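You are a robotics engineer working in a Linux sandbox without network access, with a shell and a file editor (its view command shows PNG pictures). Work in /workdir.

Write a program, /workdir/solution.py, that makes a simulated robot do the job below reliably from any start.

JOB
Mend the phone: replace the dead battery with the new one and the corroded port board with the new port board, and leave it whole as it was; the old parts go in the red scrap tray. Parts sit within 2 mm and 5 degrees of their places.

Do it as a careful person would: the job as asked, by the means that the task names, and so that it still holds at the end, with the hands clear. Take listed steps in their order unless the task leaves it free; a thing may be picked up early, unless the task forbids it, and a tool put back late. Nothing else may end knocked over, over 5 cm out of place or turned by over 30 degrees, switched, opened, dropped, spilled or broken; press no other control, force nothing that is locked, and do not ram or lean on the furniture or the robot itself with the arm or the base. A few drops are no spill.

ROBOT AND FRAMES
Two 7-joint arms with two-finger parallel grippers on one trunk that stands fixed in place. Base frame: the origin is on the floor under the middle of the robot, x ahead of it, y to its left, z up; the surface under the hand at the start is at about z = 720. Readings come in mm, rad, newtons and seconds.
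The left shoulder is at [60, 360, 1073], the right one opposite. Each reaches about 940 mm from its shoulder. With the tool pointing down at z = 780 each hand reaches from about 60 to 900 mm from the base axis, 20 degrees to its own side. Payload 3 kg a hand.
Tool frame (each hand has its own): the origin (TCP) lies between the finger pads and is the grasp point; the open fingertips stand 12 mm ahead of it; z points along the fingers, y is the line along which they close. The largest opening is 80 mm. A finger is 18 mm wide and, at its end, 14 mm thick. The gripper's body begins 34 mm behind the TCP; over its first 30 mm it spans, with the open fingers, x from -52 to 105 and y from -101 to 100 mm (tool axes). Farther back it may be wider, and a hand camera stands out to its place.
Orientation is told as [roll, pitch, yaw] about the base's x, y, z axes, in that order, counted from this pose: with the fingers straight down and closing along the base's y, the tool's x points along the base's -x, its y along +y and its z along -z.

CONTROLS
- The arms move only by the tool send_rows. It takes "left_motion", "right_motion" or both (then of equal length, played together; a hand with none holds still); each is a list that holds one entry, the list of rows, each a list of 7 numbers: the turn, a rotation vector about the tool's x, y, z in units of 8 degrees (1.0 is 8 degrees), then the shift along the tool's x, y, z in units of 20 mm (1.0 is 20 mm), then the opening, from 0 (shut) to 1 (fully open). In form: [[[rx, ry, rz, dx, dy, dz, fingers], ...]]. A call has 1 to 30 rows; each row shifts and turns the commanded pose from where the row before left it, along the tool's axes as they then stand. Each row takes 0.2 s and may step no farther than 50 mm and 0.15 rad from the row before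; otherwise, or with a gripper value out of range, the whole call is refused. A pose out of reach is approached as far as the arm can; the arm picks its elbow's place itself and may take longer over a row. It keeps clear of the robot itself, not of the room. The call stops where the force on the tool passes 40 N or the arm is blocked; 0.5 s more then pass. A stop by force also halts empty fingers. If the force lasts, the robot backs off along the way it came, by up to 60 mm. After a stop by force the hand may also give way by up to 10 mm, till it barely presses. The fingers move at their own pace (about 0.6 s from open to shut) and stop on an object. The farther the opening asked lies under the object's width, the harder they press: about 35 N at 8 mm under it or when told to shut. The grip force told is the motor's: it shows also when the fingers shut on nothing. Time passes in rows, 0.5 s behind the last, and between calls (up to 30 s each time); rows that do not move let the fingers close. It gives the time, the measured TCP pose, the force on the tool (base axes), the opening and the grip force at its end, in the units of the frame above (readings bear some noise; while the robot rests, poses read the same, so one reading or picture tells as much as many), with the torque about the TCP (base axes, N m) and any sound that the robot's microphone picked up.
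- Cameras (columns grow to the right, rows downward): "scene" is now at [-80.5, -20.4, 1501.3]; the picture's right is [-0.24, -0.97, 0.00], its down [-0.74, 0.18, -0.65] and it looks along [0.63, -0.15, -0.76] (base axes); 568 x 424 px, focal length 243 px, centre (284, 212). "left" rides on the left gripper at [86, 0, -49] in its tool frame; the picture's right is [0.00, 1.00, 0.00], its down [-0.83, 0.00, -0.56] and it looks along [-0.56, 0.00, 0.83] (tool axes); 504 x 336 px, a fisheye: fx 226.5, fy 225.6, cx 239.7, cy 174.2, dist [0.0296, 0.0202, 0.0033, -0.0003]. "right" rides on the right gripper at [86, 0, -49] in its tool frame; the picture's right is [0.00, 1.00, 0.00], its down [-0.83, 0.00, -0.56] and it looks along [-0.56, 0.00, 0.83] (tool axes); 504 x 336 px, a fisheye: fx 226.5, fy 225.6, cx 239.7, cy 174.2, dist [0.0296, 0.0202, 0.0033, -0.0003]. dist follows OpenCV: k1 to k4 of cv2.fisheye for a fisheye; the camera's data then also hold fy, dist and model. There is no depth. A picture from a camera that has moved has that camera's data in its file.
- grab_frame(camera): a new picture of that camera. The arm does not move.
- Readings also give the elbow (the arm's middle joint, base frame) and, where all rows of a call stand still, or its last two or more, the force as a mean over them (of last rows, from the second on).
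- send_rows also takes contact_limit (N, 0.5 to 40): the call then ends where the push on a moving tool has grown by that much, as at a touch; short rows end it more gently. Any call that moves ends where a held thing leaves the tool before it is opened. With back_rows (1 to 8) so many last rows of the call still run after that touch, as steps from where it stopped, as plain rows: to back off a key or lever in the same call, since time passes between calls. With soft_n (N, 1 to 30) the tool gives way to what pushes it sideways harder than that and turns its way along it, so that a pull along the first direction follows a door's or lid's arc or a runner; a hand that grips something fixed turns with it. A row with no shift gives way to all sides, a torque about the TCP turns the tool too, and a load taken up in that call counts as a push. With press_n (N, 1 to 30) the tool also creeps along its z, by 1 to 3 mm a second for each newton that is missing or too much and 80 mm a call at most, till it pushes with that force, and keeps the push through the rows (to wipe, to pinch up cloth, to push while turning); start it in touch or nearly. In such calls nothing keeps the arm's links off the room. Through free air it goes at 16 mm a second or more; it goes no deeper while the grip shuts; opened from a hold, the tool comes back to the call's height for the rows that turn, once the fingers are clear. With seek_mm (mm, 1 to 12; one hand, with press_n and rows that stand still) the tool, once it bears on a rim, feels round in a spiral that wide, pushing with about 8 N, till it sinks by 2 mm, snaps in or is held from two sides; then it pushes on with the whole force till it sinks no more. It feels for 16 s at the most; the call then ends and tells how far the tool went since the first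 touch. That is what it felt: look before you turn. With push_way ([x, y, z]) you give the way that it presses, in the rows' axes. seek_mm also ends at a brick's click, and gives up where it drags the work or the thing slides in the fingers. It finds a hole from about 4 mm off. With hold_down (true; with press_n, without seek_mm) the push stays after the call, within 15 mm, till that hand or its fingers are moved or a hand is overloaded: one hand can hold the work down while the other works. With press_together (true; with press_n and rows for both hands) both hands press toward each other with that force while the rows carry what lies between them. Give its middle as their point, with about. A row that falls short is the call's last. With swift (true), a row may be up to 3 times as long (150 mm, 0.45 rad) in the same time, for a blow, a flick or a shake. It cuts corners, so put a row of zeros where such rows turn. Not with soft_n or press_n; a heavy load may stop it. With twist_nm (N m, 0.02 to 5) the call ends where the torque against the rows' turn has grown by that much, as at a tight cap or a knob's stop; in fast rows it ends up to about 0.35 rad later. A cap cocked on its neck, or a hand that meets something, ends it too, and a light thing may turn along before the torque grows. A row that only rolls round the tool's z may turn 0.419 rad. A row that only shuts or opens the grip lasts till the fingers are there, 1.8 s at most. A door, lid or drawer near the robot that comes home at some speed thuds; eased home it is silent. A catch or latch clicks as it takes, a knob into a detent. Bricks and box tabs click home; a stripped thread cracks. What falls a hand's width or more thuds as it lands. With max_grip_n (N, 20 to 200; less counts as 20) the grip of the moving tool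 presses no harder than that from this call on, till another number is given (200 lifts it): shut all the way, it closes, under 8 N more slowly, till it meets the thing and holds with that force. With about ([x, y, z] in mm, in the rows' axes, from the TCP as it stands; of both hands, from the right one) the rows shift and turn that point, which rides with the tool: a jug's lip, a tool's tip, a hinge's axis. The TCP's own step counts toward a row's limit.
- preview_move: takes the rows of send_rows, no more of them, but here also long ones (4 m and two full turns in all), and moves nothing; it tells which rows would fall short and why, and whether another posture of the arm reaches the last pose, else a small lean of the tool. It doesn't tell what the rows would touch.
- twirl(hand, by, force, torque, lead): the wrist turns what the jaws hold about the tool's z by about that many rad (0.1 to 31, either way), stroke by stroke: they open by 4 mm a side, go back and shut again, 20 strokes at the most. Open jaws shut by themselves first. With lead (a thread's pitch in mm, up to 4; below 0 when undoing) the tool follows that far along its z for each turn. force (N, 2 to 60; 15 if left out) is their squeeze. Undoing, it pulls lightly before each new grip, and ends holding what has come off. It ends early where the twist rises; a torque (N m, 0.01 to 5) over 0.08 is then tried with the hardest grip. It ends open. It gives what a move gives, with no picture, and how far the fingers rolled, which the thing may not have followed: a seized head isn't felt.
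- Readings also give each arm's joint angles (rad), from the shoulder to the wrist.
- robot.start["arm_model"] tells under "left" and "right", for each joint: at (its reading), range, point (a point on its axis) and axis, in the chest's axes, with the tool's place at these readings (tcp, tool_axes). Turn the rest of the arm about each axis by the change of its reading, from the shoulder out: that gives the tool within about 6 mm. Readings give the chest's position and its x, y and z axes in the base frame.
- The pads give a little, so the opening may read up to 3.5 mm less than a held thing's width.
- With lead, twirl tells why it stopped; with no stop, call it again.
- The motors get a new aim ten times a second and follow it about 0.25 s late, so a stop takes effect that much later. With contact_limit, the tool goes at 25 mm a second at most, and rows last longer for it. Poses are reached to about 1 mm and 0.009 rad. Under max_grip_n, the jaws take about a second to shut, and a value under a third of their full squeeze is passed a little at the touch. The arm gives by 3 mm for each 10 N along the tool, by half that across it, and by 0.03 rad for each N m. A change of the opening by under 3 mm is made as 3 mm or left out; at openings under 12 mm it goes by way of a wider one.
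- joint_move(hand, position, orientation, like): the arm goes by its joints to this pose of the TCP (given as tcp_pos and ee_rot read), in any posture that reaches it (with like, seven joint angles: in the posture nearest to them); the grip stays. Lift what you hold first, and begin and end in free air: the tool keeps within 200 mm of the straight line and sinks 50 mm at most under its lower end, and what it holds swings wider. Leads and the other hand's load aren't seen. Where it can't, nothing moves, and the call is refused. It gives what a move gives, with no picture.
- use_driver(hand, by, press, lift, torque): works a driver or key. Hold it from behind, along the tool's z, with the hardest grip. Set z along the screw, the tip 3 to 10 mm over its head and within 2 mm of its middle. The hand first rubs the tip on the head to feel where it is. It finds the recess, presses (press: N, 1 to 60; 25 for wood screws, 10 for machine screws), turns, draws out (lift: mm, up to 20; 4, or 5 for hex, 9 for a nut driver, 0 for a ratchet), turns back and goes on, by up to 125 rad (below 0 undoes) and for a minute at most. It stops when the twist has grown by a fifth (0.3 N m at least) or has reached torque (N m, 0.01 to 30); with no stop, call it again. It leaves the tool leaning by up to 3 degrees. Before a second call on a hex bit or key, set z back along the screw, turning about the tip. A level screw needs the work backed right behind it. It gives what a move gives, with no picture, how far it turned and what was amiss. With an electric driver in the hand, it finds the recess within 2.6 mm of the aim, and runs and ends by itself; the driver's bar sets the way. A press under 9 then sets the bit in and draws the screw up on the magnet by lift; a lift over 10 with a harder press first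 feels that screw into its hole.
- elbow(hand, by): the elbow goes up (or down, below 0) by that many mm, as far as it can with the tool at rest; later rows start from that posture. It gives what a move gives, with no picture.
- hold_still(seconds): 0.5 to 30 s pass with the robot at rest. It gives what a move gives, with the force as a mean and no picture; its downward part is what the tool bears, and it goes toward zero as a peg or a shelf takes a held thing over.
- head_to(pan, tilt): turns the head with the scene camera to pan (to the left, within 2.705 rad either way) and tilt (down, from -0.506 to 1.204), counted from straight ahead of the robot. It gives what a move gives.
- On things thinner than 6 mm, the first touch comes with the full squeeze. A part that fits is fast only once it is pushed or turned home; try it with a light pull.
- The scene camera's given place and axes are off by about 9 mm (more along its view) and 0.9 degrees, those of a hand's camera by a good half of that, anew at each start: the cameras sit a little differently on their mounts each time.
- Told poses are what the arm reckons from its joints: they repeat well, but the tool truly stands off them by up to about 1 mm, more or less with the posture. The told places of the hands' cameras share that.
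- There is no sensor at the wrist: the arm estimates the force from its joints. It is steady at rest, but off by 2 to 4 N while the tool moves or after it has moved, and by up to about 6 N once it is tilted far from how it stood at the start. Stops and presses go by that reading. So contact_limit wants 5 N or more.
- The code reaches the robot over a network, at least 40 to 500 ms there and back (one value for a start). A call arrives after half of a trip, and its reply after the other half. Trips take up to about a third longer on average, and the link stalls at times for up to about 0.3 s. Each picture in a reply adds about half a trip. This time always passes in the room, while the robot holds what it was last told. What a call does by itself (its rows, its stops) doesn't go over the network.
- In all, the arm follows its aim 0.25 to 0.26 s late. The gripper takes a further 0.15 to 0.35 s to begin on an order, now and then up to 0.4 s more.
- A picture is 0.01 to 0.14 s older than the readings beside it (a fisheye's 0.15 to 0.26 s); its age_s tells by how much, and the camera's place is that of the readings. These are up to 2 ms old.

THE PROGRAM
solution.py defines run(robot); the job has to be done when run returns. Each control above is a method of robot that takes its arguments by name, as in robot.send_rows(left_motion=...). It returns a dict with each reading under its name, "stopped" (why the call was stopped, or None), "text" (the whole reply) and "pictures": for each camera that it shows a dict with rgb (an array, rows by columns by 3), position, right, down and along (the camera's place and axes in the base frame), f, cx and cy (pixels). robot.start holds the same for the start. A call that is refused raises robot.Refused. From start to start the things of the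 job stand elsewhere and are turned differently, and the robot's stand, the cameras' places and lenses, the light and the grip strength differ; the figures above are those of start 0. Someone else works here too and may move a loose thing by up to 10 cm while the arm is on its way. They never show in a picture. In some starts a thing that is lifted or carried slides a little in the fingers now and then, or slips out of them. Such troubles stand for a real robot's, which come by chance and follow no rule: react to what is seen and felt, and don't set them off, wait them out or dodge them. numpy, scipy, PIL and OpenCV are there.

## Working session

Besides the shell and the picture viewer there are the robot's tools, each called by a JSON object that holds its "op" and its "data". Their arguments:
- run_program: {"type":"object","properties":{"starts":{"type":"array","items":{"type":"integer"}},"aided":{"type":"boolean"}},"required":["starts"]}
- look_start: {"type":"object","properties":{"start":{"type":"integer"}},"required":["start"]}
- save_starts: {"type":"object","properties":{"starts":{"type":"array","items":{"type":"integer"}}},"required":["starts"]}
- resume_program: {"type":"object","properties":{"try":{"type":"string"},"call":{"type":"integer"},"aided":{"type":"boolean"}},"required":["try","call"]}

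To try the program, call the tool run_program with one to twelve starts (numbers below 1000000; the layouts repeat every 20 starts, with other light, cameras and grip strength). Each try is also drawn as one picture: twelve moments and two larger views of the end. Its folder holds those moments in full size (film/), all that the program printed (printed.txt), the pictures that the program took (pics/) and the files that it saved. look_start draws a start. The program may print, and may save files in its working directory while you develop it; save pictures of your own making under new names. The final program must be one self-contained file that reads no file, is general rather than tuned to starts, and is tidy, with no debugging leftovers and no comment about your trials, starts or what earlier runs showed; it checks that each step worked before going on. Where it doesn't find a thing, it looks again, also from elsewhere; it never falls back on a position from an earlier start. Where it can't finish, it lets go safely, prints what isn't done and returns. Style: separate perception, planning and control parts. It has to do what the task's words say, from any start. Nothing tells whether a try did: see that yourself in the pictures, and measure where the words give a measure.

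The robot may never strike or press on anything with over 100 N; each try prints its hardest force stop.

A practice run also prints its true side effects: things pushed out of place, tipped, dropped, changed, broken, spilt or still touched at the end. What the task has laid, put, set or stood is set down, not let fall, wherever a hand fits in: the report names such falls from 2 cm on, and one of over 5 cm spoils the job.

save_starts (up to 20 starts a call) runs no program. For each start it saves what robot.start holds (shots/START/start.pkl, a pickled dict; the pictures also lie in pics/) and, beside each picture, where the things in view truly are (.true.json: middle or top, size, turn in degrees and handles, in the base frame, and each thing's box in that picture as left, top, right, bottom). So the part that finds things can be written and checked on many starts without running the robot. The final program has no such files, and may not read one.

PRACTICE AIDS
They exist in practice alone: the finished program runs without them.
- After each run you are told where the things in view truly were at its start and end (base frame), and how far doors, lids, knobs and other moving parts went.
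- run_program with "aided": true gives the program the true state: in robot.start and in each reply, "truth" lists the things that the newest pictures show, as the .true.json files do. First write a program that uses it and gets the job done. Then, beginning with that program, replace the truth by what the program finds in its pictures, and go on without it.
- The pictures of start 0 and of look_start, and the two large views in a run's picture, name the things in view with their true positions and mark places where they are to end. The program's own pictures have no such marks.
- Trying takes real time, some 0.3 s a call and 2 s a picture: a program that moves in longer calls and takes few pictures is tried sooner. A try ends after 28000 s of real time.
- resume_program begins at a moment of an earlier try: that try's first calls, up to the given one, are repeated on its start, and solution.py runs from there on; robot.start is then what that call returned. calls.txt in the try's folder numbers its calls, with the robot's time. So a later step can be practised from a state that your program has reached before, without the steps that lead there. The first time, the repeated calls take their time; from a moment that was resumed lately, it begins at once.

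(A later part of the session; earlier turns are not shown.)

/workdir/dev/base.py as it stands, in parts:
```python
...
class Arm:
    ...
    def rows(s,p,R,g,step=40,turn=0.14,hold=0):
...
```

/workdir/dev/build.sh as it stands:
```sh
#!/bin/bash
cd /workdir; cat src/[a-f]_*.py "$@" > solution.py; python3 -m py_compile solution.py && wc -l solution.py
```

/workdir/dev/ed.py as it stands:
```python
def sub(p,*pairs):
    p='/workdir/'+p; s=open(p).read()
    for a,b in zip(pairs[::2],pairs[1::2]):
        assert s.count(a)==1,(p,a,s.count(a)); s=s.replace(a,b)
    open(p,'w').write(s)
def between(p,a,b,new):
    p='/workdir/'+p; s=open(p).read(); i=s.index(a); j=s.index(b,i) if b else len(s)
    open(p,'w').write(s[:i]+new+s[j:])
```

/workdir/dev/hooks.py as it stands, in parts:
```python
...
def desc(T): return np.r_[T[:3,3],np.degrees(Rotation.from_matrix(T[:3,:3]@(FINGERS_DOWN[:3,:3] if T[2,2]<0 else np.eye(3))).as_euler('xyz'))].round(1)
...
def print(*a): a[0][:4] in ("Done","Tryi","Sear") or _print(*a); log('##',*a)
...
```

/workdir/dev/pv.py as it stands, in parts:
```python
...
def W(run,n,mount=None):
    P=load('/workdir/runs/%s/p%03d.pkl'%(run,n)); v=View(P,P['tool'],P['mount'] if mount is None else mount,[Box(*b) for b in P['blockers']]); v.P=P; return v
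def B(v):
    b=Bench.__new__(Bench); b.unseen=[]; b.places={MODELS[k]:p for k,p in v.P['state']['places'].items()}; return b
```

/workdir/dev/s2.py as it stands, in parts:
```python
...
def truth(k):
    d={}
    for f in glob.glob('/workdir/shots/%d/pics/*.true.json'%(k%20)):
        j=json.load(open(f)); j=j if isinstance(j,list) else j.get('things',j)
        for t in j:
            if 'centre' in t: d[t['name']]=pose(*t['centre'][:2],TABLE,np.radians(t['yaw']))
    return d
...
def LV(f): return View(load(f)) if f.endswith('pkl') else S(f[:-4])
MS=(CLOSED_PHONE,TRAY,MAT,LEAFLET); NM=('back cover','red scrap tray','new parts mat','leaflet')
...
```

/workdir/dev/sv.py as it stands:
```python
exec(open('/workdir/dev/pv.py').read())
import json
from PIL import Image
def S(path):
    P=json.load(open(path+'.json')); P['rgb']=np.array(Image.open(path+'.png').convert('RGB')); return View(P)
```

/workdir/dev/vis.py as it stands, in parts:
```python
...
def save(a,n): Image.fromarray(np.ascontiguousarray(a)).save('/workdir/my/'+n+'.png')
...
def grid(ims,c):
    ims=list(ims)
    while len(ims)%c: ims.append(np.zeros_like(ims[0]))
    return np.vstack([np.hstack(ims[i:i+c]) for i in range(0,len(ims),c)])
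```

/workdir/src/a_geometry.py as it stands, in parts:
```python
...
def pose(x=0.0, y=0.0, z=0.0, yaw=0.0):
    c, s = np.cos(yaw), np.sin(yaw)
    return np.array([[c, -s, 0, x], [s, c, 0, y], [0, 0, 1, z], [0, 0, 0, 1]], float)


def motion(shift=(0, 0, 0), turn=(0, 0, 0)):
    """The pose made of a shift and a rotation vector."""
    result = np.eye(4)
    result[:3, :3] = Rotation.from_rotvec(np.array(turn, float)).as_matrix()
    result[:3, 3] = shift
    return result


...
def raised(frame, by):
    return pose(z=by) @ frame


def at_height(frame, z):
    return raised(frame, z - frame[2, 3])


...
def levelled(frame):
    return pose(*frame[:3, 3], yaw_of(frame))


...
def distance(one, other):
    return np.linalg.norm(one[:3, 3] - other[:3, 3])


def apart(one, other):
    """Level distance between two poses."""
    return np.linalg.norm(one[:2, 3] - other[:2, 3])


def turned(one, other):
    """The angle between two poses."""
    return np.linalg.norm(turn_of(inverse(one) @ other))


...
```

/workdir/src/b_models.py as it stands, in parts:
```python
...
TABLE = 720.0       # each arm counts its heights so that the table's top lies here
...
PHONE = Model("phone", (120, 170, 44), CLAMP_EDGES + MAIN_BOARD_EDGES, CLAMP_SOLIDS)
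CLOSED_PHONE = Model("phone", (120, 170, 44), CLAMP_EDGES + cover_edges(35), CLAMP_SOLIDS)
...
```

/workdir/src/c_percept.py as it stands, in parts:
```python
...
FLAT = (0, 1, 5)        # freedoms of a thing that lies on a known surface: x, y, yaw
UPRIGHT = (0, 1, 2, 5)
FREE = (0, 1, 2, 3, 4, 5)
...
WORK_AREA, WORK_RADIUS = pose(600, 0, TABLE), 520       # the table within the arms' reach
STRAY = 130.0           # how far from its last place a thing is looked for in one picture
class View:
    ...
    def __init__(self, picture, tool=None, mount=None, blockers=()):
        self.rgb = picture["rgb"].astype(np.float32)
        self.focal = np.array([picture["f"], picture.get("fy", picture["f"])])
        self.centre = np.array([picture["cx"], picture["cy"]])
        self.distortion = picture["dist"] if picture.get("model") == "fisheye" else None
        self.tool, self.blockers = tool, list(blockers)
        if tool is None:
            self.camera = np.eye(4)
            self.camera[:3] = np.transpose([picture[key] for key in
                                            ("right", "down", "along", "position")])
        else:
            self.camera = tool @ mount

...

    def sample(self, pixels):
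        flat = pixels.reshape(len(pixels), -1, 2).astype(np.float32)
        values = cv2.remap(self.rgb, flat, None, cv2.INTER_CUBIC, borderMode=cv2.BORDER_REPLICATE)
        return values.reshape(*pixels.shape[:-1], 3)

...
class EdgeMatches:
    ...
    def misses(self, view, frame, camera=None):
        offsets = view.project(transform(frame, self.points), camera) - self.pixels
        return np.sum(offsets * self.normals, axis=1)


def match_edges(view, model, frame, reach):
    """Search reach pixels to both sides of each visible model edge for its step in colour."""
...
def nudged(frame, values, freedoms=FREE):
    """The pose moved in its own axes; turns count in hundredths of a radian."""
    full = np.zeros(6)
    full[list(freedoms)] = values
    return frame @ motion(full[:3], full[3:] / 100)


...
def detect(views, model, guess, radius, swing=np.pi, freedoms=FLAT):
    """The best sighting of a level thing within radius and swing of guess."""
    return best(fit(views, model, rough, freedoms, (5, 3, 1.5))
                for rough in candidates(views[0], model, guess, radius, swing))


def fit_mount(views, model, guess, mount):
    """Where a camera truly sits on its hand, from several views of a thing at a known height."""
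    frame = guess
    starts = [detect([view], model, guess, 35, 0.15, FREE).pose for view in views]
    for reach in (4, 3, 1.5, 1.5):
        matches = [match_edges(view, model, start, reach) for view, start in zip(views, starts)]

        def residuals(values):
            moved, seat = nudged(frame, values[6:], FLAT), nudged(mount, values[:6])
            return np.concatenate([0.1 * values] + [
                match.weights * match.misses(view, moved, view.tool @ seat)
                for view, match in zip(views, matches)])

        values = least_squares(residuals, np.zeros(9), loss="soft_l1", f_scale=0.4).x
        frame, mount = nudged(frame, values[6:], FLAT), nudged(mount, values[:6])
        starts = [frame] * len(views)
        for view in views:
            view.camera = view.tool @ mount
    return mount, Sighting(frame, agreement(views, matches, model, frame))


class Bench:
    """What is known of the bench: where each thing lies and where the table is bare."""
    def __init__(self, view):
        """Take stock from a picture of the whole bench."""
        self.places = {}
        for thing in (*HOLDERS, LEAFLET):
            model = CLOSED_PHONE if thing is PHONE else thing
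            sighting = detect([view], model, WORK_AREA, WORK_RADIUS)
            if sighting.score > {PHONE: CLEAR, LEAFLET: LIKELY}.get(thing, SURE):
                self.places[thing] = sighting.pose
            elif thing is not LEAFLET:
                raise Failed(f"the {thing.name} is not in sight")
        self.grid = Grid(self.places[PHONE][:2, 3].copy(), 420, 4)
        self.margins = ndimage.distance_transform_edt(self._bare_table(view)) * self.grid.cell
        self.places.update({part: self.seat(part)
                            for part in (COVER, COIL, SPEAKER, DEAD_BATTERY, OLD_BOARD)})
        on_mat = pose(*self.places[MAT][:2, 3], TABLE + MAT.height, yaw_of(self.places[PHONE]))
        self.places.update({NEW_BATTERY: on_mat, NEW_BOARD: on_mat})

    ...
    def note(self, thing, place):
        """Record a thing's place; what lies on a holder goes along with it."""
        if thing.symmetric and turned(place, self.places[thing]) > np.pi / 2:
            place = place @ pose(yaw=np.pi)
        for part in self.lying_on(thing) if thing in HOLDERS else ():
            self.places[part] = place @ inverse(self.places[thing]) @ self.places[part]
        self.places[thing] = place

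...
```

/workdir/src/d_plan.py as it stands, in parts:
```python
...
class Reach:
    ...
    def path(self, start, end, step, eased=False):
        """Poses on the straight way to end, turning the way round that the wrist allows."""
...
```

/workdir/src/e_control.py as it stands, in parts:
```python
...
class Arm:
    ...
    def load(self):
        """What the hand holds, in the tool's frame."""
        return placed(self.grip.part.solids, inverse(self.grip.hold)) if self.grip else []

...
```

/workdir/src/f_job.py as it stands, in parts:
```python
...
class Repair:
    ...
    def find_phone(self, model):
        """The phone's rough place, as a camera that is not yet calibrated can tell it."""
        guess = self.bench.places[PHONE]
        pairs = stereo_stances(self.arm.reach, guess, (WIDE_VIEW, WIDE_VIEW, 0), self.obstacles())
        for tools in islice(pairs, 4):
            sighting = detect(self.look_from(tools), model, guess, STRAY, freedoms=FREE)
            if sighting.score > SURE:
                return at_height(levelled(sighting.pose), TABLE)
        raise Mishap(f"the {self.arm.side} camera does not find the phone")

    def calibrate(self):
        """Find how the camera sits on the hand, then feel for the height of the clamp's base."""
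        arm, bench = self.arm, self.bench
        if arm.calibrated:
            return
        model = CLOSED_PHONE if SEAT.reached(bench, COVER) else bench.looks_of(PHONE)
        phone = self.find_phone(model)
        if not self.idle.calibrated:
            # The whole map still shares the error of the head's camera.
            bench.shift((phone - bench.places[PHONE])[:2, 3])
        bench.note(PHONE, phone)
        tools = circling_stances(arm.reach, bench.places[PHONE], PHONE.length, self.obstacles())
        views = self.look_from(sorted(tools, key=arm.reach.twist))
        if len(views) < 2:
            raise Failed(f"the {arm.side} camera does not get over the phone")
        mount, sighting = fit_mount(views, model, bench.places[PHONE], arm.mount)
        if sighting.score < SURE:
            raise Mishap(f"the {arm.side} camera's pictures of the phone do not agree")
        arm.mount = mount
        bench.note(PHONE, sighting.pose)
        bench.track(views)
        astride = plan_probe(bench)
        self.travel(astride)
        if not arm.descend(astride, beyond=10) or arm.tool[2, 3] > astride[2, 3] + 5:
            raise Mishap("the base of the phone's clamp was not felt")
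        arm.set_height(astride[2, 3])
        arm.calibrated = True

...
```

```bash
cd /workdir/dev && cat > s3.py <<'EOF'
src=open('/workdir/dev/s2.py').read().split("if __name__")[0]; exec(src)
R=load('/tmp/sv.pkl')
def joint(v,ss,prior):
    cam0=v.camera.copy(); frames=[at_height(p,TABLE) for p,_ in ss[:3]]; M=[match_edges(v,m,p,1.5) for m,(p,_) in zip(MS,ss[:3])]
    def res(x): return np.concatenate([x[:6]*prior]+[mt.weights*mt.misses(v,nudged(f,x[6+3*i:9+3*i],FLAT),nudged(cam0,x[:6])) for i,(mt,f) in enumerate(zip(M,frames))])
    x=least_squares(res,np.zeros(15)).x; cam=nudged(cam0,x[:6])
    return [nudged(f,x[6+3*i:9+3*i],FLAT) for i,f in enumerate(frames)]
E={}; SC={}
for k,f,(flat,up) in R:
    T=truth(k); v=LV(f); out={'flat':[p for p,_ in flat],'up':[p for p,_ in up]}
    SC.setdefault('flat',[]).append([s for _,s in flat]+[k]); SC.setdefault('up',[]).append([s for _,s in up]+[k])
    out['joint']=joint(v,up,np.array([.1,.1,.1,1.5,1.5,1.5]))
    dz=TABLE-np.mean([p[2,3] for p,_ in up[:3]]); SC.setdefault('dz',[]).append([p[2,3]-TABLE for p,_ in up]+[k])
    v.camera=raised(v.camera,dz); ss=[detect([v],m,at_height(p,TABLE),40,.2) for m,(p,_) in zip(MS,up)]; out['mean']=[s.pose for s in ss]
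    SC.setdefault('mean',[]).append([s.score for s in ss]+[k])
    for n,ps in out.items():
        e=np.array([(p-T[t])[:2,3] if t in T else [np.nan]*2 for p,t in zip(ps,NM[:3])])
        E.setdefault(n,[]).append([np.hypot(*e[0]),np.hypot(*(e[1]-e[0])),np.hypot(*(e[2]-e[0]))])
for n,e in E.items(): print(n,'median',np.nanmedian(e,0),'p95',np.nanpercentile(e,95,0),'max',np.nanmax(e,0))
for n,s in SC.items():
    s=np.array(s); l=s[:,4]%20==7; print(n,'lowest',np.sort(s[:,:3],0)[:3].T.ravel(),'leaflet',np.sort(s[~l,3])[:4],'none',s[l,3].max().round(2))
s=np.array(SC['dz']); print(s.mean(0),s.std(0),np.diff(s[:,:3]).std(0))
EOF
time python3 s3.py
```

```text
flat median [17.14  4.81  3.46] p95 [33.37 10.25  6.72] max [39.44 30.26  9.44]
up median [15.93 12.99  2.52] p95 [30.31 27.39  6.01] max [34.32 37.6   7.69]
joint median [17.37  4.06  2.85] p95 [33.69  7.69  5.01] max [41.   11.69  7.61]
mean median [17.7   3.64  3.03] p95 [31.84  7.6   5.42] max [39.45 10.23  7.82]
flat lowest [0.82 0.92 0.92 0.57 0.71 0.74 0.5  0.76 0.78] leaflet [0.65 0.75 0.76 0.77] none 0.99
up lowest [0.94 0.94 0.95 0.75 0.86 0.86 0.98 1.   1.  ] leaflet [0.78 0.81 0.81 0.81] none 0.99
dz lowest [-26.5  -21.34 -16.16 -46.41 -39.84 -39.71 -27.69 -22.81 -21.24] leaflet [-30.53 -26.37 -16.77 -16.47] none 21.31
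mean lowest [0.94 0.94 0.95 0.75 0.75 0.76 0.94 1.   1.  ] leaflet [0.78 0.8  0.8  0.81] none 1.0
[  1.94  -7.45  -1.45   1.   253.59] [  9.37  12.67   9.21   9.43 172.  ] [7.48 7.75]
real	0m41.005s
user	0m40.557s
sys	0m0.608s
```

```bash
cd /workdir && cat > /tmp/e3.py <<'EOF'
import sys; sys.path.insert(0,'/workdir/dev')
from ed import *
sub('src/c_percept.py',
'''        self.places = {}
''','''        found = {}
''',
'WORK_AREA, WORK_RADIUS)\n','WORK_AREA, WORK_RADIUS, freedoms=UPRIGHT)\n',
'''                self.places[thing] = sighting.pose
            elif''','''                found[thing] = sighting.pose
            elif''',
'''is not in sight")
''','''is not in sight")
        # How large the things look tells how high the camera truly is over the table.
        error = np.median([place[2, 3] for place in found.values()]) - TABLE
        self.places = {thing: raised(view.slid_to(place, TABLE + error), -error)
                       for thing, place in found.items()}
        view.camera = raised(view.camera, -error)
''',
'''    def sample(self, pixels):''','''    def slid_to(self, place, z):
        """The pose at height z that lies on the same line of sight as place."""
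        ray = (place - self.camera)[:3, 3]
        return pose(*ray * (z - place[2, 3]) / ray[2]) @ place

    def sample(self, pixels):''')
EOF
python3 /tmp/e3.py; cd dev; cat > s4.py <<'EOF'
src=open('/workdir/dev/s2.py').read().split("if __name__")[0]; exec(src)
E=[]
for k,f,(flat,up) in load('/tmp/sv.pkl'):
    T=truth(k); v=LV(f); z=np.median([p[2,3] for p,_ in up]); e=np.array([(v.slid_to(p,z)-T[t])[:2,3] if t in T else [np.nan]*2 for (p,_),t in zip(up,NM[:3])])
    E.append([np.hypot(*e[0]),np.hypot(*(e[1]-e[0])),np.hypot(*(e[2]-e[0]))])
    if up[1][1]<.87: print(k,up[1][1])
print(np.nanmedian(E,0),np.nanmax(E,0))
b=Bench(S('/workdir/runs/027_start511/pics/005_scene')); print({k.name:desc(p)[[0,1,2,5]] for k,p in b.places.items() if k.seat is None})
H={}
for f in glob.glob('/workdir/runs/0*/log.txt'):
    for l in open(f):
        m=re.match(r'\s+HEIGHT (\w+) (\S+) \[(.*)\]',l)
        if m: H[f.split('start')[1][:-8]+m[1]]=[float(m[2]),*map(float,m[3].split())]
H=np.array(list(H.values())); print(len(H),H.mean(0),H.std(0),abs(H).max(0))
EOF
python3 s4.py
```

```text
27 0.8571428571428571
202 0.75
414 0.8571428571428571
[16.48  3.63  2.63] [37.45 10.26  7.92]
{'phone': array([551.26, -60.12, 720.  , 179.23]), 'scrap tray': array([ 740.59, -186.9 ,  720.  ,   -0.52]), 'mat of new parts': array([359.78, -91.09, 720.  , -11.41]), 'leaflet': array([ 494.66, -294.43,  720.  , -178.45])}
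102 [ 1.06  0.97  0.38 -1.1  -0.11 -0.06  0.11] [0.33 3.43 2.67 5.95 0.3  0.66 1.  ] [ 2.6 13.4  6.7 13.7  0.9  5.8  9.5]
```

```bash
cd /workdir/dev && grep -H HEIGHT ../runs/0*/log.txt | tr -d '[]' | awk '{for(i=8;i<=10;i++) if($i>1.3||$i<-1.3){print; next}}' | cut -c1-120; cat > s5.py <<'EOF'
exec(open('/workdir/dev/sv.py').read())
import re
rng=np.random.default_rng(0); rows=[]
for d in sorted(glob.glob('/workdir/runs/026_*')+glob.glob('/workdir/runs/025_*'))[::2]:
    run=d.split('/')[-1]; ns=[]
    for l in open(d+'/log.txt'):
        if 'MOUNT' in l: break
        if ' pic ' in l and 'scene' not in l: ns.append(int(l.split()[0]))
    last=W(run,sorted(int(f[-7:-4]) for f in glob.glob(d+'/p*.pkl'))[len(ns)]); true,phone=last.P['mount'],B(last).places[PHONE]
    for dz in (-24,-17,17,24):
        m=true@motion([*rng.normal(0,5,2),dz],np.radians(rng.normal(0,.5,3))); vs=[W(run,n,m) for n in ns]
        guess=pose(*rng.normal(0,15,2))@phone
        s=detect(vs[:2],CLOSED_PHONE,guess,STRAY,freedoms=FREE); g=at_height(levelled(s.pose),TABLE)
        mount,t=fit_mount(vs[2:],CLOSED_PHONE,g,m)
        rows.append([dz,s.score,apart(g,phone),t.score,distance(mount,true),np.degrees(turned(mount,true))])
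        if s.score<.8 or t.score<.9 or distance(mount,true)>2.5: print(run,np.array(rows[-1]))
r=np.array(rows); print(len(r),np.median(r,0))
EOF
time python3 s5.py
```

```text
../runs/011_start7/log.txt:  HEIGHT left 0.6 13.4 -1.  -3.  -0.5 -5.8  9.5
025_start404 [17.    0.93 10.23  0.84  0.85  0.11]
025_start404 [24.    0.31  5.12  0.92  0.9   0.  ]
025_start410 [17.    0.89  5.85  0.38  7.76  2.99]
025_start410 [24.    0.44 11.37  0.51  8.04  6.  ]
025_start414 [24.    0.86 15.21  0.22 10.98  7.78]
026_start433 [17.    0.91 16.7   0.31 11.35  2.7 ]
36 [ 0.    0.89 11.74  0.97  1.2   0.  ]
real	0m51.213s
user	1m0.773s
sys	0m0.211s
```

```bash
cd /workdir/dev && grep -n "guess, 35" ../src/c_percept.py; grep -c slid_to ../src/c_percept.py; python3 - <<'EOF'
from ed import *
sub('src/c_percept.py','guess, 35, 0.15, FREE)','guess, 55, 0.15, FREE)')
EOF
sed -i 's/for dz in (-24,-17,17,24)/for dz in (-24,-17,17,24)/' s5.py; python3 s5.py; sed 's/        mount,t=fit_mount(vs\[2:\],CLOSED_PHONE,g,m)/        m=raised(m,s.pose[2,3]-TABLE); vs=[W(run,n,m) for n in ns]; mount,t=fit_mount(vs[2:],CLOSED_PHONE,g,m)/' s5.py > s6.py; echo with height; python3 s6.py
```

```text
227:    starts = [detect([view], model, guess, 35, 0.15, FREE).pose for view in views]
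2
025_start404 [17.    0.93 10.23  0.84  0.85  0.11]
025_start404 [24.    0.31  5.12  0.92  0.9   0.  ]
025_start410 [17.    0.89  5.85  0.38  7.76  2.99]
025_start410 [24.    0.44 11.37  0.51  8.04  6.  ]
025_start414 [24.    0.86 15.21  0.22 10.98  7.78]
026_start433 [17.    0.91 16.7   0.3  10.66  1.98]
36 [ 0.    0.89 11.74  0.97  1.2   0.  ]
with height
025_start404 [24.    0.31  5.12  0.92  0.9   0.  ]
025_start410 [24.    0.44 11.37  0.91  0.7   0.  ]
36 [ 0.    0.89 11.74  0.97  1.2   0.  ]
```

```bash
cd /workdir/dev && python3 - <<'EOF'
from ed import *
sub('src/c_percept.py','guess, 55, 0.15, FREE)','guess, 35, 0.15, FREE)')
sub('src/f_job.py',
'return at_height(levelled(sighting.pose), TABLE)','return levelled(sighting.pose)',
'''        bench.note(PHONE, phone)
''','''        bench.note(PHONE, at_height(phone, TABLE))
        # How high the phone seems to stand tells, roughly, how far up the hand the camera sits.
        arm.mount = raised(arm.mount, phone[2, 3] - TABLE)
''')
EOF
python3 s6.py; cd /workdir; dev/build.sh; awk 'length>100{print "long line "FNR}' solution.py; mkdir -p old/src_028 && cp src/*.py old/src_028/; md5sum solution.py; sed -n '/def find_phone/,/def change_arms/p' solution.py
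```

```text
025_start404 [24.    0.31  5.12  0.92  0.9   0.  ]
025_start410 [24.    0.44 11.37  0.91  0.7   0.  ]
36 [ 0.    0.89 11.74  0.97  1.2   0.  ]
1522 solution.py
48dafb9aa7a262e9d286aec60be8aae7  solution.py
    def find_phone(self, model):
        """The phone's rough place, as a camera that is not yet calibrated can tell it."""
        guess = self.bench.places[PHONE]
        pairs = stereo_stances(self.arm.reach, guess, (WIDE_VIEW, WIDE_VIEW, 0), self.obstacles())
        for tools in islice(pairs, 4):
            sighting = detect(self.look_from(tools), model, guess, STRAY, freedoms=FREE)
            if sighting.score > SURE:
                return levelled(sighting.pose)
        raise Mishap(f"the {self.arm.side} camera does not find the phone")

    def calibrate(self):
        """Find how the camera sits on the hand, then feel for the height of the clamp's base."""
        arm, bench = self.arm, self.bench
        if arm.calibrated:
            return
        model = CLOSED_PHONE if SEAT.reached(bench, COVER) else bench.looks_of(PHONE)
        phone = self.find_phone(model)
        if not self.idle.calibrated:
            # The whole map still shares the error of the head's camera.
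            bench.shift((phone - bench.places[PHONE])[:2, 3])
        bench.note(PHONE, at_height(phone, TABLE))
        # How high the phone seems to stand tells, roughly, how far up the hand the camera sits.
        arm.mount = raised(arm.mount, phone[2, 3] - TABLE)
        tools = circling_stances(arm.reach, bench.places[PHONE], PHONE.length, self.obstacles())
        views = self.look_from(sorted(tools, key=arm.reach.twist))
        if len(views) < 2:
            raise Failed(f"the {arm.side} camera does not get over the phone")
        mount, sighting = fit_mount(views, model, bench.places[PHONE], arm.mount)
        if sighting.score < SURE:
            raise Mishap(f"the {arm.side} camera's pictures of the phone do not agree")
        arm.mount = mount
        bench.note(PHONE, sighting.pose)
        bench.track(views)
        astride = plan_probe(bench)
        self.travel(astride)
        if not arm.descend(astride, beyond=10) or arm.tool[2, 3] > astride[2, 3] + 5:
            raise Mishap("the base of the phone's clamp was not felt")
        arm.set_height(astride[2, 3])
        arm.calibrated = True

    def change_arms(self):
```

{"op": "run_program", "data": {"starts": [511,512,513,514,515,516,517,518,519,525,527,530]}}

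```text
start 511: the program ran to its end; ended at 575 s after 356 calls; force stops 1, the hardest at 40 N; side effects: none; picture: runs/028_start511/film.png
truly, at the start (base frame, mm): new port board middle [379.0, -51.0, 732.0], turned 160.0 degrees; new battery middle [363.0, -134.0, 732.0], turned 175.0 degrees; back cover middle [560.0, -68.0, 759.0], turned -180.0 degrees; red scrap tray top [755.0, -193.0, 724.0], turned -180.0 degrees; leaflet middle [511.0, -397.0, 853.0], turned -179.0 degrees; clamped phone middle [560.0, -77.0, 740.0], turned -180.0 degrees; new parts mat middle [369.0, -100.0, 725.0], turned 169.0 degrees; red scrap tray middle [755.0, -193.0, 734.0], turned -180.0 degrees; camera bezel middle [960.0, 18.0, 731.0], turned -168.0 degrees
truly, at the end (base frame, mm): new port board middle [560.0, -19.0, 757.0], turned 180.0 degrees; new battery middle [560.0, -62.0, 758.0], turned 180.0 degrees; back cover middle [560.0, -68.0, 759.0], turned -180.0 degrees; dead battery middle [756.0, -162.0, 726.0], turned -180.0 degrees; corroded port board middle [714.0, -177.0, 726.0], turned 90.0 degrees; red scrap tray top [755.0, -193.0, 724.0], turned -180.0 degrees; leaflet middle [511.0, -397.0, 853.0], turned -179.0 degrees
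Done: take off the back cover.
Done: take out the coil plate.
Done: take out the loudspeaker.
Done: put the dead battery in the scrap tray.
Done: put the corroded port board in the scrap tray.
Done: fit the new port board.
Done: fit the new battery.
Done: refit the loudspeaker.
Done: refit the coil plate.
Trying again: the right hand was stopped in row 5 (right hand): the force on the tool passed its limit at 40 N (the readings are from after the stop); the commanded pose is now the measured one.
Done: refit the back cover.
Done: see that the dead battery is still in the tray.
Done: see that the corroded port board is still in the tray.

start 512: the program ran to its end; ended at 537 s after 349 calls; force stops 0; side effects: none; picture: runs/028_start512/film.png
truly, at the start (base frame, mm): new port board middle [398.0, -71.0, 732.0], turned 168.0 degrees; new battery middle [394.0, -156.0, 732.0], turned -177.0 degrees; back cover middle [560.0, -18.0, 759.0], turned -180.0 degrees; red scrap tray top [755.0, -143.0, 724.0], turned -180.0 degrees; leaflet middle [491.0, -389.0, 853.0], turned -180.0 degrees; new parts mat middle [396.0, -121.0, 725.0], turned 177.0 degrees; clamped phone middle [560.0, -27.0, 740.0], turned -180.0 degrees; red scrap tray middle [755.0, -143.0, 734.0], turned -180.0 degrees
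truly, at the end (base frame, mm): new port board middle [560.0, 31.0, 757.0], turned 180.0 degrees; new battery middle [560.0, -12.0, 758.0], turned 180.0 degrees; back cover middle [560.0, -18.0, 759.0], turned 180.0 degrees; dead battery middle [755.0, -174.0, 726.0], turned -180.0 degrees; corroded port board middle [754.0, -111.0, 726.0], turned -180.0 degrees; red scrap tray top [755.0, -143.0, 724.0], turned -180.0 degrees; leaflet middle [491.0, -389.0, 853.0], turned -180.0 degrees
Done: take off the back cover.
Done: take out the coil plate.
Done: take out the loudspeaker.
Done: put the dead battery in the scrap tray.
Done: put the corroded port board in the scrap tray.
Done: fit the new port board.
Done: fit the new battery.
Done: refit the loudspeaker.
Done: refit the coil plate.
Done: refit the back cover.
Done: see that the dead battery is still in the tray.
Done: see that the corroded port board is still in the tray.

start 513: the program ran to its end; ended at 718 s after 382 calls; force stops 0; side effects: none; picture: runs/028_start513/film.png
truly, at the start (base frame, mm): new port board middle [362.0, -43.0, 732.0], turned 170.0 degrees; new battery middle [361.0, -128.0, 732.0], turned -175.0 degrees; back cover middle [560.0, -18.0, 759.0], turned -180.0 degrees; red scrap tray top [755.0, -143.0, 724.0], turned -180.0 degrees; leaflet middle [578.0, -410.0, 853.0], turned 176.0 degrees; clamped phone middle [560.0, -27.0, 740.0], turned -180.0 degrees; red scrap tray middle [755.0, -143.0, 734.0], turned -180.0 degrees; new parts mat middle [361.0, -93.0, 725.0], turned 179.0 degrees
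truly, at the end (base frame, mm): new port board middle [560.0, 32.0, 757.0], turned -180.0 degrees; new battery middle [560.0, -12.0, 758.0], turned -180.0 degrees; back cover middle [560.0, -18.0, 759.0], turned -180.0 degrees; dead battery middle [754.0, -174.0, 726.0], turned -180.0 degrees; corroded port board middle [755.0, -111.0, 726.0], turned -180.0 degrees; red scrap tray top [755.0, -143.0, 724.0], turned -180.0 degrees; leaflet middle [578.0, -410.0, 853.0], turned 176.0 degrees
Done: take off the back cover.
Done: take out the coil plate.
Done: take out the loudspeaker.
Done: put the dead battery in the scrap tray.
Trying again: the scrap tray is not where it was.
Done: put the corroded port board in the scrap tray.
Done: fit the new port board.
Done: fit the new battery.
Done: refit the loudspeaker.
Done: refit the coil plate.
Done: refit the back cover.
Done: see that the dead battery is still in the tray.
Done: see that the corroded port board is still in the tray.

start 514: the program ran to its end; ended at 589 s after 384 calls; force stops 0; side effects: none; picture: runs/028_start514/film.png
truly, at the start (base frame, mm): new port board middle [431.0, 24.0, 732.0], turned 175.0 degrees; new battery middle [436.0, -61.0, 732.0], turned -170.0 degrees; back cover middle [610.0, -18.0, 759.0], turned -180.0 degrees; red scrap tray top [805.0, -143.0, 724.0], turned -180.0 degrees; leaflet middle [572.0, -348.0, 853.0], turned 175.0 degrees; red scrap tray middle [805.0, -143.0, 734.0], turned -180.0 degrees; clamped phone middle [610.0, -27.0, 740.0], turned -180.0 degrees; new parts mat middle [434.0, -26.0, 725.0], turned -176.0 degrees
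truly, at the end (base frame, mm): new port board middle [610.0, 31.0, 757.0], turned -180.0 degrees; new battery middle [610.0, -12.0, 758.0], turned -180.0 degrees; back cover middle [610.0, -18.0, 759.0], turned 180.0 degrees; dead battery middle [805.0, -166.0, 726.0], turned 180.0 degrees; red scrap tray top [805.0, -143.0, 724.0], turned 180.0 degrees; leaflet middle [572.0, -348.0, 853.0], turned 175.0 degrees
Done: take off the back cover.
Done: take out the coil plate.
Done: take out the loudspeaker.
Done: put the dead battery in the scrap tray.
Done: put the corroded port board in the scrap tray.
Done: fit the new port board.
Done: fit the new battery.
Done: refit the loudspeaker.
Done: refit the coil plate.
Done: refit the back cover.
Done: see that the dead battery is still in the tray.
Done: see that the corroded port board is still in the tray.

start 515: the program ran to its end; ended at 531 s after 350 calls; force stops 0; side effects: none; picture: runs/028_start515/film.png
truly, at the start (base frame, mm): new port board middle [388.0, -52.0, 732.0], turned 163.0 degrees; new battery middle [375.0, -136.0, 732.0], turned 178.0 degrees; back cover middle [560.0, -18.0, 759.0], turned -180.0 degrees; red scrap tray top [755.0, -143.0, 724.0], turned -180.0 degrees; leaflet middle [581.0, -379.0, 853.0], turned -179.0 degrees; clamped phone middle [560.0, -27.0, 740.0], turned -180.0 degrees; red scrap tray middle [755.0, -143.0, 734.0], turned -180.0 degrees; new parts mat middle [380.0, -101.0, 725.0], turned 172.0 degrees
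truly, at the end (base frame, mm): new port board middle [560.0, 31.0, 757.0], turned -180.0 degrees; new battery middle [560.0, -12.0, 758.0], turned -180.0 degrees; back cover middle [560.0, -18.0, 759.0], turned 180.0 degrees; dead battery middle [755.0, -175.0, 726.0], turned 180.0 degrees; corroded port board middle [755.0, -112.0, 726.0], turned -180.0 degrees; red scrap tray top [755.0, -143.0, 724.0], turned -180.0 degrees; leaflet middle [581.0, -379.0, 853.0], turned -179.0 degrees
Done: take off the back cover.
Done: take out the coil plate.
Done: take out the loudspeaker.
Done: put the dead battery in the scrap tray.
Done: put the corroded port board in the scrap tray.
Done: fit the new port board.
Done: fit the new battery.
Done: refit the loudspeaker.
Done: refit the coil plate.
Done: refit the back cover.
Done: see that the dead battery is still in the tray.
Done: see that the corroded port board is still in the tray.

start 516: the program ran to its end; ended at 562 s after 345 calls; force stops 0; side effects: none; picture: runs/028_start516/film.png
truly, at the start (base frame, mm): new port board middle [403.0, -205.0, 732.0], turned 161.0 degrees; new battery middle [388.0, -289.0, 732.0], turned 176.0 degrees; back cover middle [560.0, -118.0, 759.0], turned -180.0 degrees; red scrap tray top [755.0, -243.0, 724.0], turned -180.0 degrees; leaflet middle [658.0, -503.0, 853.0], turned 177.0 degrees; new parts mat middle [394.0, -254.0, 725.0], turned 170.0 degrees; clamped phone middle [560.0, -127.0, 740.0], turned -180.0 degrees; red scrap tray middle [755.0, -243.0, 734.0], turned -180.0 degrees
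truly, at the end (base frame, mm): new port board middle [560.0, -69.0, 757.0], turned 180.0 degrees; new battery middle [560.0, -111.0, 758.0], turned 180.0 degrees; back cover middle [560.0, -118.0, 759.0], turned -180.0 degrees; dead battery middle [754.0, -275.0, 726.0], turned 180.0 degrees; corroded port board middle [755.0, -212.0, 726.0], turned 180.0 degrees; red scrap tray top [755.0, -243.0, 724.0], turned -180.0 degrees; new parts mat middle [394.0, -254.0, 725.0], turned 170.0 degrees; leaflet middle [658.0, -503.0, 853.0], turned 177.0 degrees
Done: take off the back cover.
Done: take out the coil plate.
Done: take out the loudspeaker.
Done: put the dead battery in the scrap tray.
Done: put the corroded port board in the scrap tray.
Done: fit the new port board.
Done: fit the new battery.
Done: refit the loudspeaker.
Done: refit the coil plate.
Done: refit the back cover.
Done: see that the dead battery is still in the tray.
Done: see that the corroded port board is still in the tray.

start 517: the program ran to its end; ended at 555 s after 344 calls; force stops 0; side effects: none; picture: runs/028_start517/film.png
truly, at the start (base frame, mm): new port board middle [355.0, -55.0, 732.0], turned -175.0 degrees; new battery middle [377.0, -138.0, 732.0], turned -160.0 degrees; back cover middle [560.0, -68.0, 759.0], turned -180.0 degrees; red scrap tray top [755.0, -193.0, 724.0], turned -180.0 degrees; leaflet middle [508.0, -437.0, 853.0], turned 176.0 degrees; clamped phone middle [560.0, -77.0, 740.0], turned -180.0 degrees; new parts mat middle [368.0, -104.0, 725.0], turned -166.0 degrees; red scrap tray middle [755.0, -193.0, 734.0], turned -180.0 degrees
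truly, at the end (base frame, mm): new port board middle [559.0, -19.0, 757.0], turned -180.0 degrees; new battery middle [559.0, -62.0, 758.0], turned -180.0 degrees; back cover middle [559.0, -68.0, 759.0], turned 180.0 degrees; dead battery middle [754.0, -225.0, 726.0], turned 180.0 degrees; corroded port board middle [754.0, -162.0, 726.0], turned -180.0 degrees; red scrap tray top [755.0, -193.0, 724.0], turned 180.0 degrees; leaflet middle [508.0, -437.0, 853.0], turned 176.0 degrees
Done: take off the back cover.
Done: take out the coil plate.
Done: take out the loudspeaker.
Done: put the dead battery in the scrap tray.
Done: put the corroded port board in the scrap tray.
Done: fit the new port board.
Done: fit the new battery.
Done: refit the loudspeaker.
Done: refit the coil plate.
Done: refit the back cover.
Done: see that the dead battery is still in the tray.
Done: see that the corroded port board is still in the tray.

start 518: the program ran to its end; ended at 516 s after 346 calls; force stops 0; side effects: none; picture: runs/028_start518/film.png
truly, at the start (base frame, mm): new port board middle [351.0, -89.0, 732.0], turned 165.0 degrees; new battery middle [342.0, -174.0, 732.0], turned 180.0 degrees; back cover middle [560.0, -18.0, 759.0], turned -180.0 degrees; red scrap tray top [755.0, -143.0, 724.0], turned -180.0 degrees; leaflet middle [638.0, -393.0, 853.0], turned -172.0 degrees; clamped phone middle [560.0, -27.0, 740.0], turned -180.0 degrees; red scrap tray middle [755.0, -143.0, 734.0], turned -180.0 degrees; new parts mat middle [346.0, -139.0, 725.0], turned 174.0 degrees; camera bezel middle [960.0, 68.0, 731.0], turned -168.0 degrees
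truly, at the end (base frame, mm): new port board middle [560.0, 31.0, 757.0], turned -180.0 degrees; back cover middle [560.0, -18.0, 759.0], turned -180.0 degrees; dead battery middle [754.0, -111.0, 726.0], turned 180.0 degrees; corroded port board middle [755.0, -168.0, 726.0], turned -180.0 degrees; red scrap tray top [755.0, -143.0, 724.0], turned -180.0 degrees; leaflet middle [638.0, -393.0, 853.0], turned -172.0 degrees
Done: take off the back cover.
Done: take out the coil plate.
Done: take out the loudspeaker.
Done: put the dead battery in the scrap tray.
Done: put the corroded port board in the scrap tray.
Done: fit the new port board.
Done: fit the new battery.
Done: refit the loudspeaker.
Done: refit the coil plate.
Done: refit the back cover.
Done: see that the dead battery is still in the tray.
Done: see that the corroded port board is still in the tray.

start 519: the program ran to its end; ended at 531 s after 361 calls; force stops 0; side effects: none; picture: runs/028_start519/film.png
truly, at the start (base frame, mm): new port board middle [399.0, -47.0, 732.0], turned 147.0 degrees; new battery middle [364.0, -125.0, 732.0], turned 162.0 degrees; back cover middle [560.0, -68.0, 759.0], turned -180.0 degrees; red scrap tray top [755.0, -193.0, 724.0], turned -180.0 degrees; leaflet middle [543.0, -420.0, 853.0], turned -180.0 degrees; clamped phone middle [560.0, -77.0, 740.0], turned -180.0 degrees; new parts mat middle [379.0, -93.0, 725.0], turned 156.0 degrees; red scrap tray middle [755.0, -193.0, 734.0], turned -180.0 degrees
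truly, at the end (base frame, mm): new port board middle [559.0, -19.0, 757.0], turned 180.0 degrees; new battery middle [559.0, -62.0, 758.0], turned -180.0 degrees; back cover middle [560.0, -68.0, 759.0], turned 180.0 degrees; dead battery middle [754.0, -224.0, 726.0], turned -180.0 degrees; corroded port board middle [754.0, -161.0, 726.0], turned 180.0 degrees; red scrap tray top [755.0, -193.0, 724.0], turned -180.0 degrees; leaflet middle [543.0, -420.0, 853.0], turned -180.0 degrees
Done: take off the back cover.
Done: take out the coil plate.
Done: take out the loudspeaker.
Done: put the dead battery in the scrap tray.
Done: put the corroded port board in the scrap tray.
Done: fit the new port board.
Done: fit the new battery.
Done: refit the loudspeaker.
Trying again: the fingers did not get down round the coil plate.
Done: refit the coil plate.
Done: refit the back cover.
Done: see that the dead battery is still in the tray.
Done: see that the corroded port board is still in the tray.

start 525: the program ran to its end; ended at 590 s after 358 calls; force stops 0; side effects: none; picture: runs/028_start525/film.png
truly, at the start (base frame, mm): new port board middle [507.0, -133.0, 732.0], turned 142.0 degrees; new battery middle [465.0, -207.0, 732.0], turned 157.0 degrees; back cover middle [660.0, -18.0, 759.0], turned -180.0 degrees; red scrap tray top [855.0, -143.0, 724.0], turned -180.0 degrees; leaflet middle [764.0, -398.0, 853.0], turned 180.0 degrees; clamped phone middle [660.0, -27.0, 740.0], turned -180.0 degrees; new parts mat middle [482.0, -177.0, 725.0], turned 151.0 degrees
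truly, at the end (base frame, mm): new port board middle [660.0, 32.0, 757.0], turned 180.0 degrees; new battery middle [660.0, -12.0, 758.0], turned 180.0 degrees; back cover middle [660.0, -18.0, 759.0], turned 180.0 degrees; dead battery middle [860.0, -174.0, 726.0], turned 1.0 degrees; red scrap tray top [848.0, -142.0, 724.0], turned -180.0 degrees; new parts mat middle [482.0, -177.0, 725.0], turned 151.0 degrees
Done: take off the back cover.
Done: take out the coil plate.
Done: take out the loudspeaker.
Done: put the dead battery in the scrap tray.
Done: put the corroded port board in the scrap tray.
Done: fit the new port board.
Done: fit the new battery.
Done: refit the loudspeaker.
Done: refit the coil plate.
Done: refit the back cover.
Done: see that the dead battery is still in the tray.
Done: see that the corroded port board is still in the tray.

start 527: the program ran to its end; ended at 680 s after 436 calls; force stops 0; side effects: none; picture: runs/028_start527/film.png
truly, at the start (base frame, mm): new port board middle [698.0, -151.0, 732.0], turned -85.0 degrees; new battery middle [780.0, -130.0, 732.0], turned -70.0 degrees; back cover middle [718.0, 60.0, 759.0], turned -90.0 degrees; red scrap tray top [843.0, 255.0, 724.0], turned -90.0 degrees; camera bezel middle [633.0, 460.0, 731.0], turned -78.0 degrees; camera module middle [698.0, 459.0, 734.0], turned 105.0 degrees; dual sim holder middle [757.0, 458.0, 731.0], turned 87.0 degrees; camera bezel middle [638.0, 552.0, 731.0], turned -108.0 degrees; camera bezel middle [695.0, 551.0, 731.0], turned 77.0 degrees; clamped phone middle [727.0, 60.0, 740.0], turned -90.0 degrees; new parts mat middle [746.0, -138.0, 725.0], turned -76.0 degrees; ribbed drying mat middle [758.0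, 505.0, 725.0], turned -90.0 degrees; red scrap tray middle [843.0, 255.0, 734.0], turned -90.0 degrees; charge port board middle [818.0, 459.0, 732.0], turned 78.0 degrees; dual sim holder middle [756.0, 552.0, 731.0], turned -92.0 degrees; charge port board middle [883.0, 458.0, 732.0], turned -107.0 degrees
truly, at the end (base frame, mm): back cover middle [718.0, 60.0, 759.0], turned -89.0 degrees; dead battery middle [811.0, 256.0, 726.0], turned 90.0 degrees; corroded port board middle [827.0, 217.0, 726.0], turned 0.0 degrees; red scrap tray top [843.0, 255.0, 724.0], turned -90.0 degrees
Done: take off the back cover.
Done: take out the coil plate.
Done: take out the loudspeaker.
Done: put the dead battery in the scrap tray.
Done: put the corroded port board in the scrap tray.
Done: fit the new port board.
Done: fit the new battery.
Trying again: the loudspeaker is not held; the fingers are 0 mm apart.
Done: refit the loudspeaker.
Done: refit the coil plate.
Done: refit the back cover.
Done: see that the dead battery is still in the tray.
Done: see that the corroded port board is still in the tray.

start 530: the program ran to its end; ended at 571 s after 366 calls; force stops 0; side effects: none; picture: runs/028_start530/film.png
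truly, at the start (base frame, mm): new port board middle [459.0, -149.0, 732.0], turned -175.0 degrees; new battery middle [479.0, -232.0, 732.0], turned -160.0 degrees; back cover middle [660.0, -118.0, 759.0], turned -180.0 degrees; red scrap tray top [855.0, -243.0, 724.0], turned -180.0 degrees; leaflet middle [723.0, -439.0, 853.0], turned 180.0 degrees; new parts mat middle [471.0, -198.0, 725.0], turned -166.0 degrees; clamped phone middle [660.0, -127.0, 740.0], turned -180.0 degrees; red scrap tray middle [855.0, -243.0, 734.0], turned -180.0 degrees
truly, at the end (base frame, mm): new port board middle [660.0, -69.0, 757.0], turned 180.0 degrees; new battery middle [659.0, -112.0, 758.0], turned -180.0 degrees; back cover middle [660.0, -118.0, 759.0], turned 180.0 degrees; dead battery middle [837.0, -262.0, 726.0], turned 89.0 degrees; corroded port board middle [849.0, -196.0, 726.0], turned 179.0 degrees; red scrap tray top [848.0, -243.0, 724.0], turned 180.0 degrees; new parts mat middle [471.0, -198.0, 725.0], turned -166.0 degrees
Done: take off the back cover.
Done: take out the coil plate.
Done: take out the loudspeaker.
Trying again: the right hand was stopped in row 11 (right hand): the held thing left the tool; the commanded pose is now the measured one.
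Done: put the dead battery in the scrap tray.
Done: put the corroded port board in the scrap tray.
Done: fit the new port board.
Done: fit the new battery.
Done: refit the loudspeaker.
Done: refit the coil plate.
Done: refit the back cover.
Done: see that the dead battery is still in the tray.
Done: see that the corroded port board is still in the tray.
```

```bash
cd /workdir/dev && cat > s7.py <<'EOF'
exec(open('/workdir/dev/sv.py').read())
def pics(r): return sorted(glob.glob('/workdir/runs/%s/pics/*_[rl]*.png'%r))
def im(f):
    a=np.ascontiguousarray(np.array(Image.open(f).convert('RGB'))[::-1,::-1]); cv2.putText(a,f.split('start')[1].replace('/pics/',' ')[:-4],(6,20),0,.6,(255,255,0),2); return a
p=pics('028_start511')[-14:-4]
for f in p: print(f[-13:-4],json.load(open(f[:-4]+'.json'))['position'])
save(grid([im(f) for f in p[1:]],3),'a')
save(grid([im(pics('028_start%d'%k)[-1]) for k in (511,512,513,514,515,516,517,518,519,525,527,530)],4),'b')
EOF
python3 s7.py; sed -n '290,335p' ../runs/028_start511/calls.txt | awk '{printf "%s:%s%s ",$1,$2,substr($4,1,1)}'
```

```text
333_right [529.4, -95.5, 863.4]
336_right [709.6, -101.0, 841.5]
339_right [654.2, -100.3, 841.1]
349_right [557.8, -154.4, 829.6]
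359_right [585.8, -135.2, 876.0]
362_right [529.8, -135.5, 876.0]
366_right [588.2, -134.8, 877.9]
369_right [531.9, -136.2, 877.5]
383_right [586.1, -135.2, 877.7]
386_right [530.3, -135.2, 877.5]
290:479.9s 291:480.8s 292:481.0g 293:484.1s 294:485.0s 295:485.2g 296:487.2s 297:488.1s 298:488.3g 299:490.4s 300:493.1s 301:494.1s 302:497.2s 303:499.5s 304:501.2s 305:504.6s 306:505.4s 307:505.6g 308:506.8s 309:507.7s 310:508.6s 311:509.5s 312:510.3s 313:514.5s 314:516.1s 315:518.1s 316:518.9s 317:519.1g 318:521.1s 319:522.0s 320:522.2g 321:525.9s 322:527.7s 323:528.6s 324:528.8g 325:530.8s 326:531.7s 327:531.9g 328:533.9s 329:535.0s 330:538.8s 331:539.7s 332:540.6s 333:541.5s 334:542.4s 335:543.2s 
```

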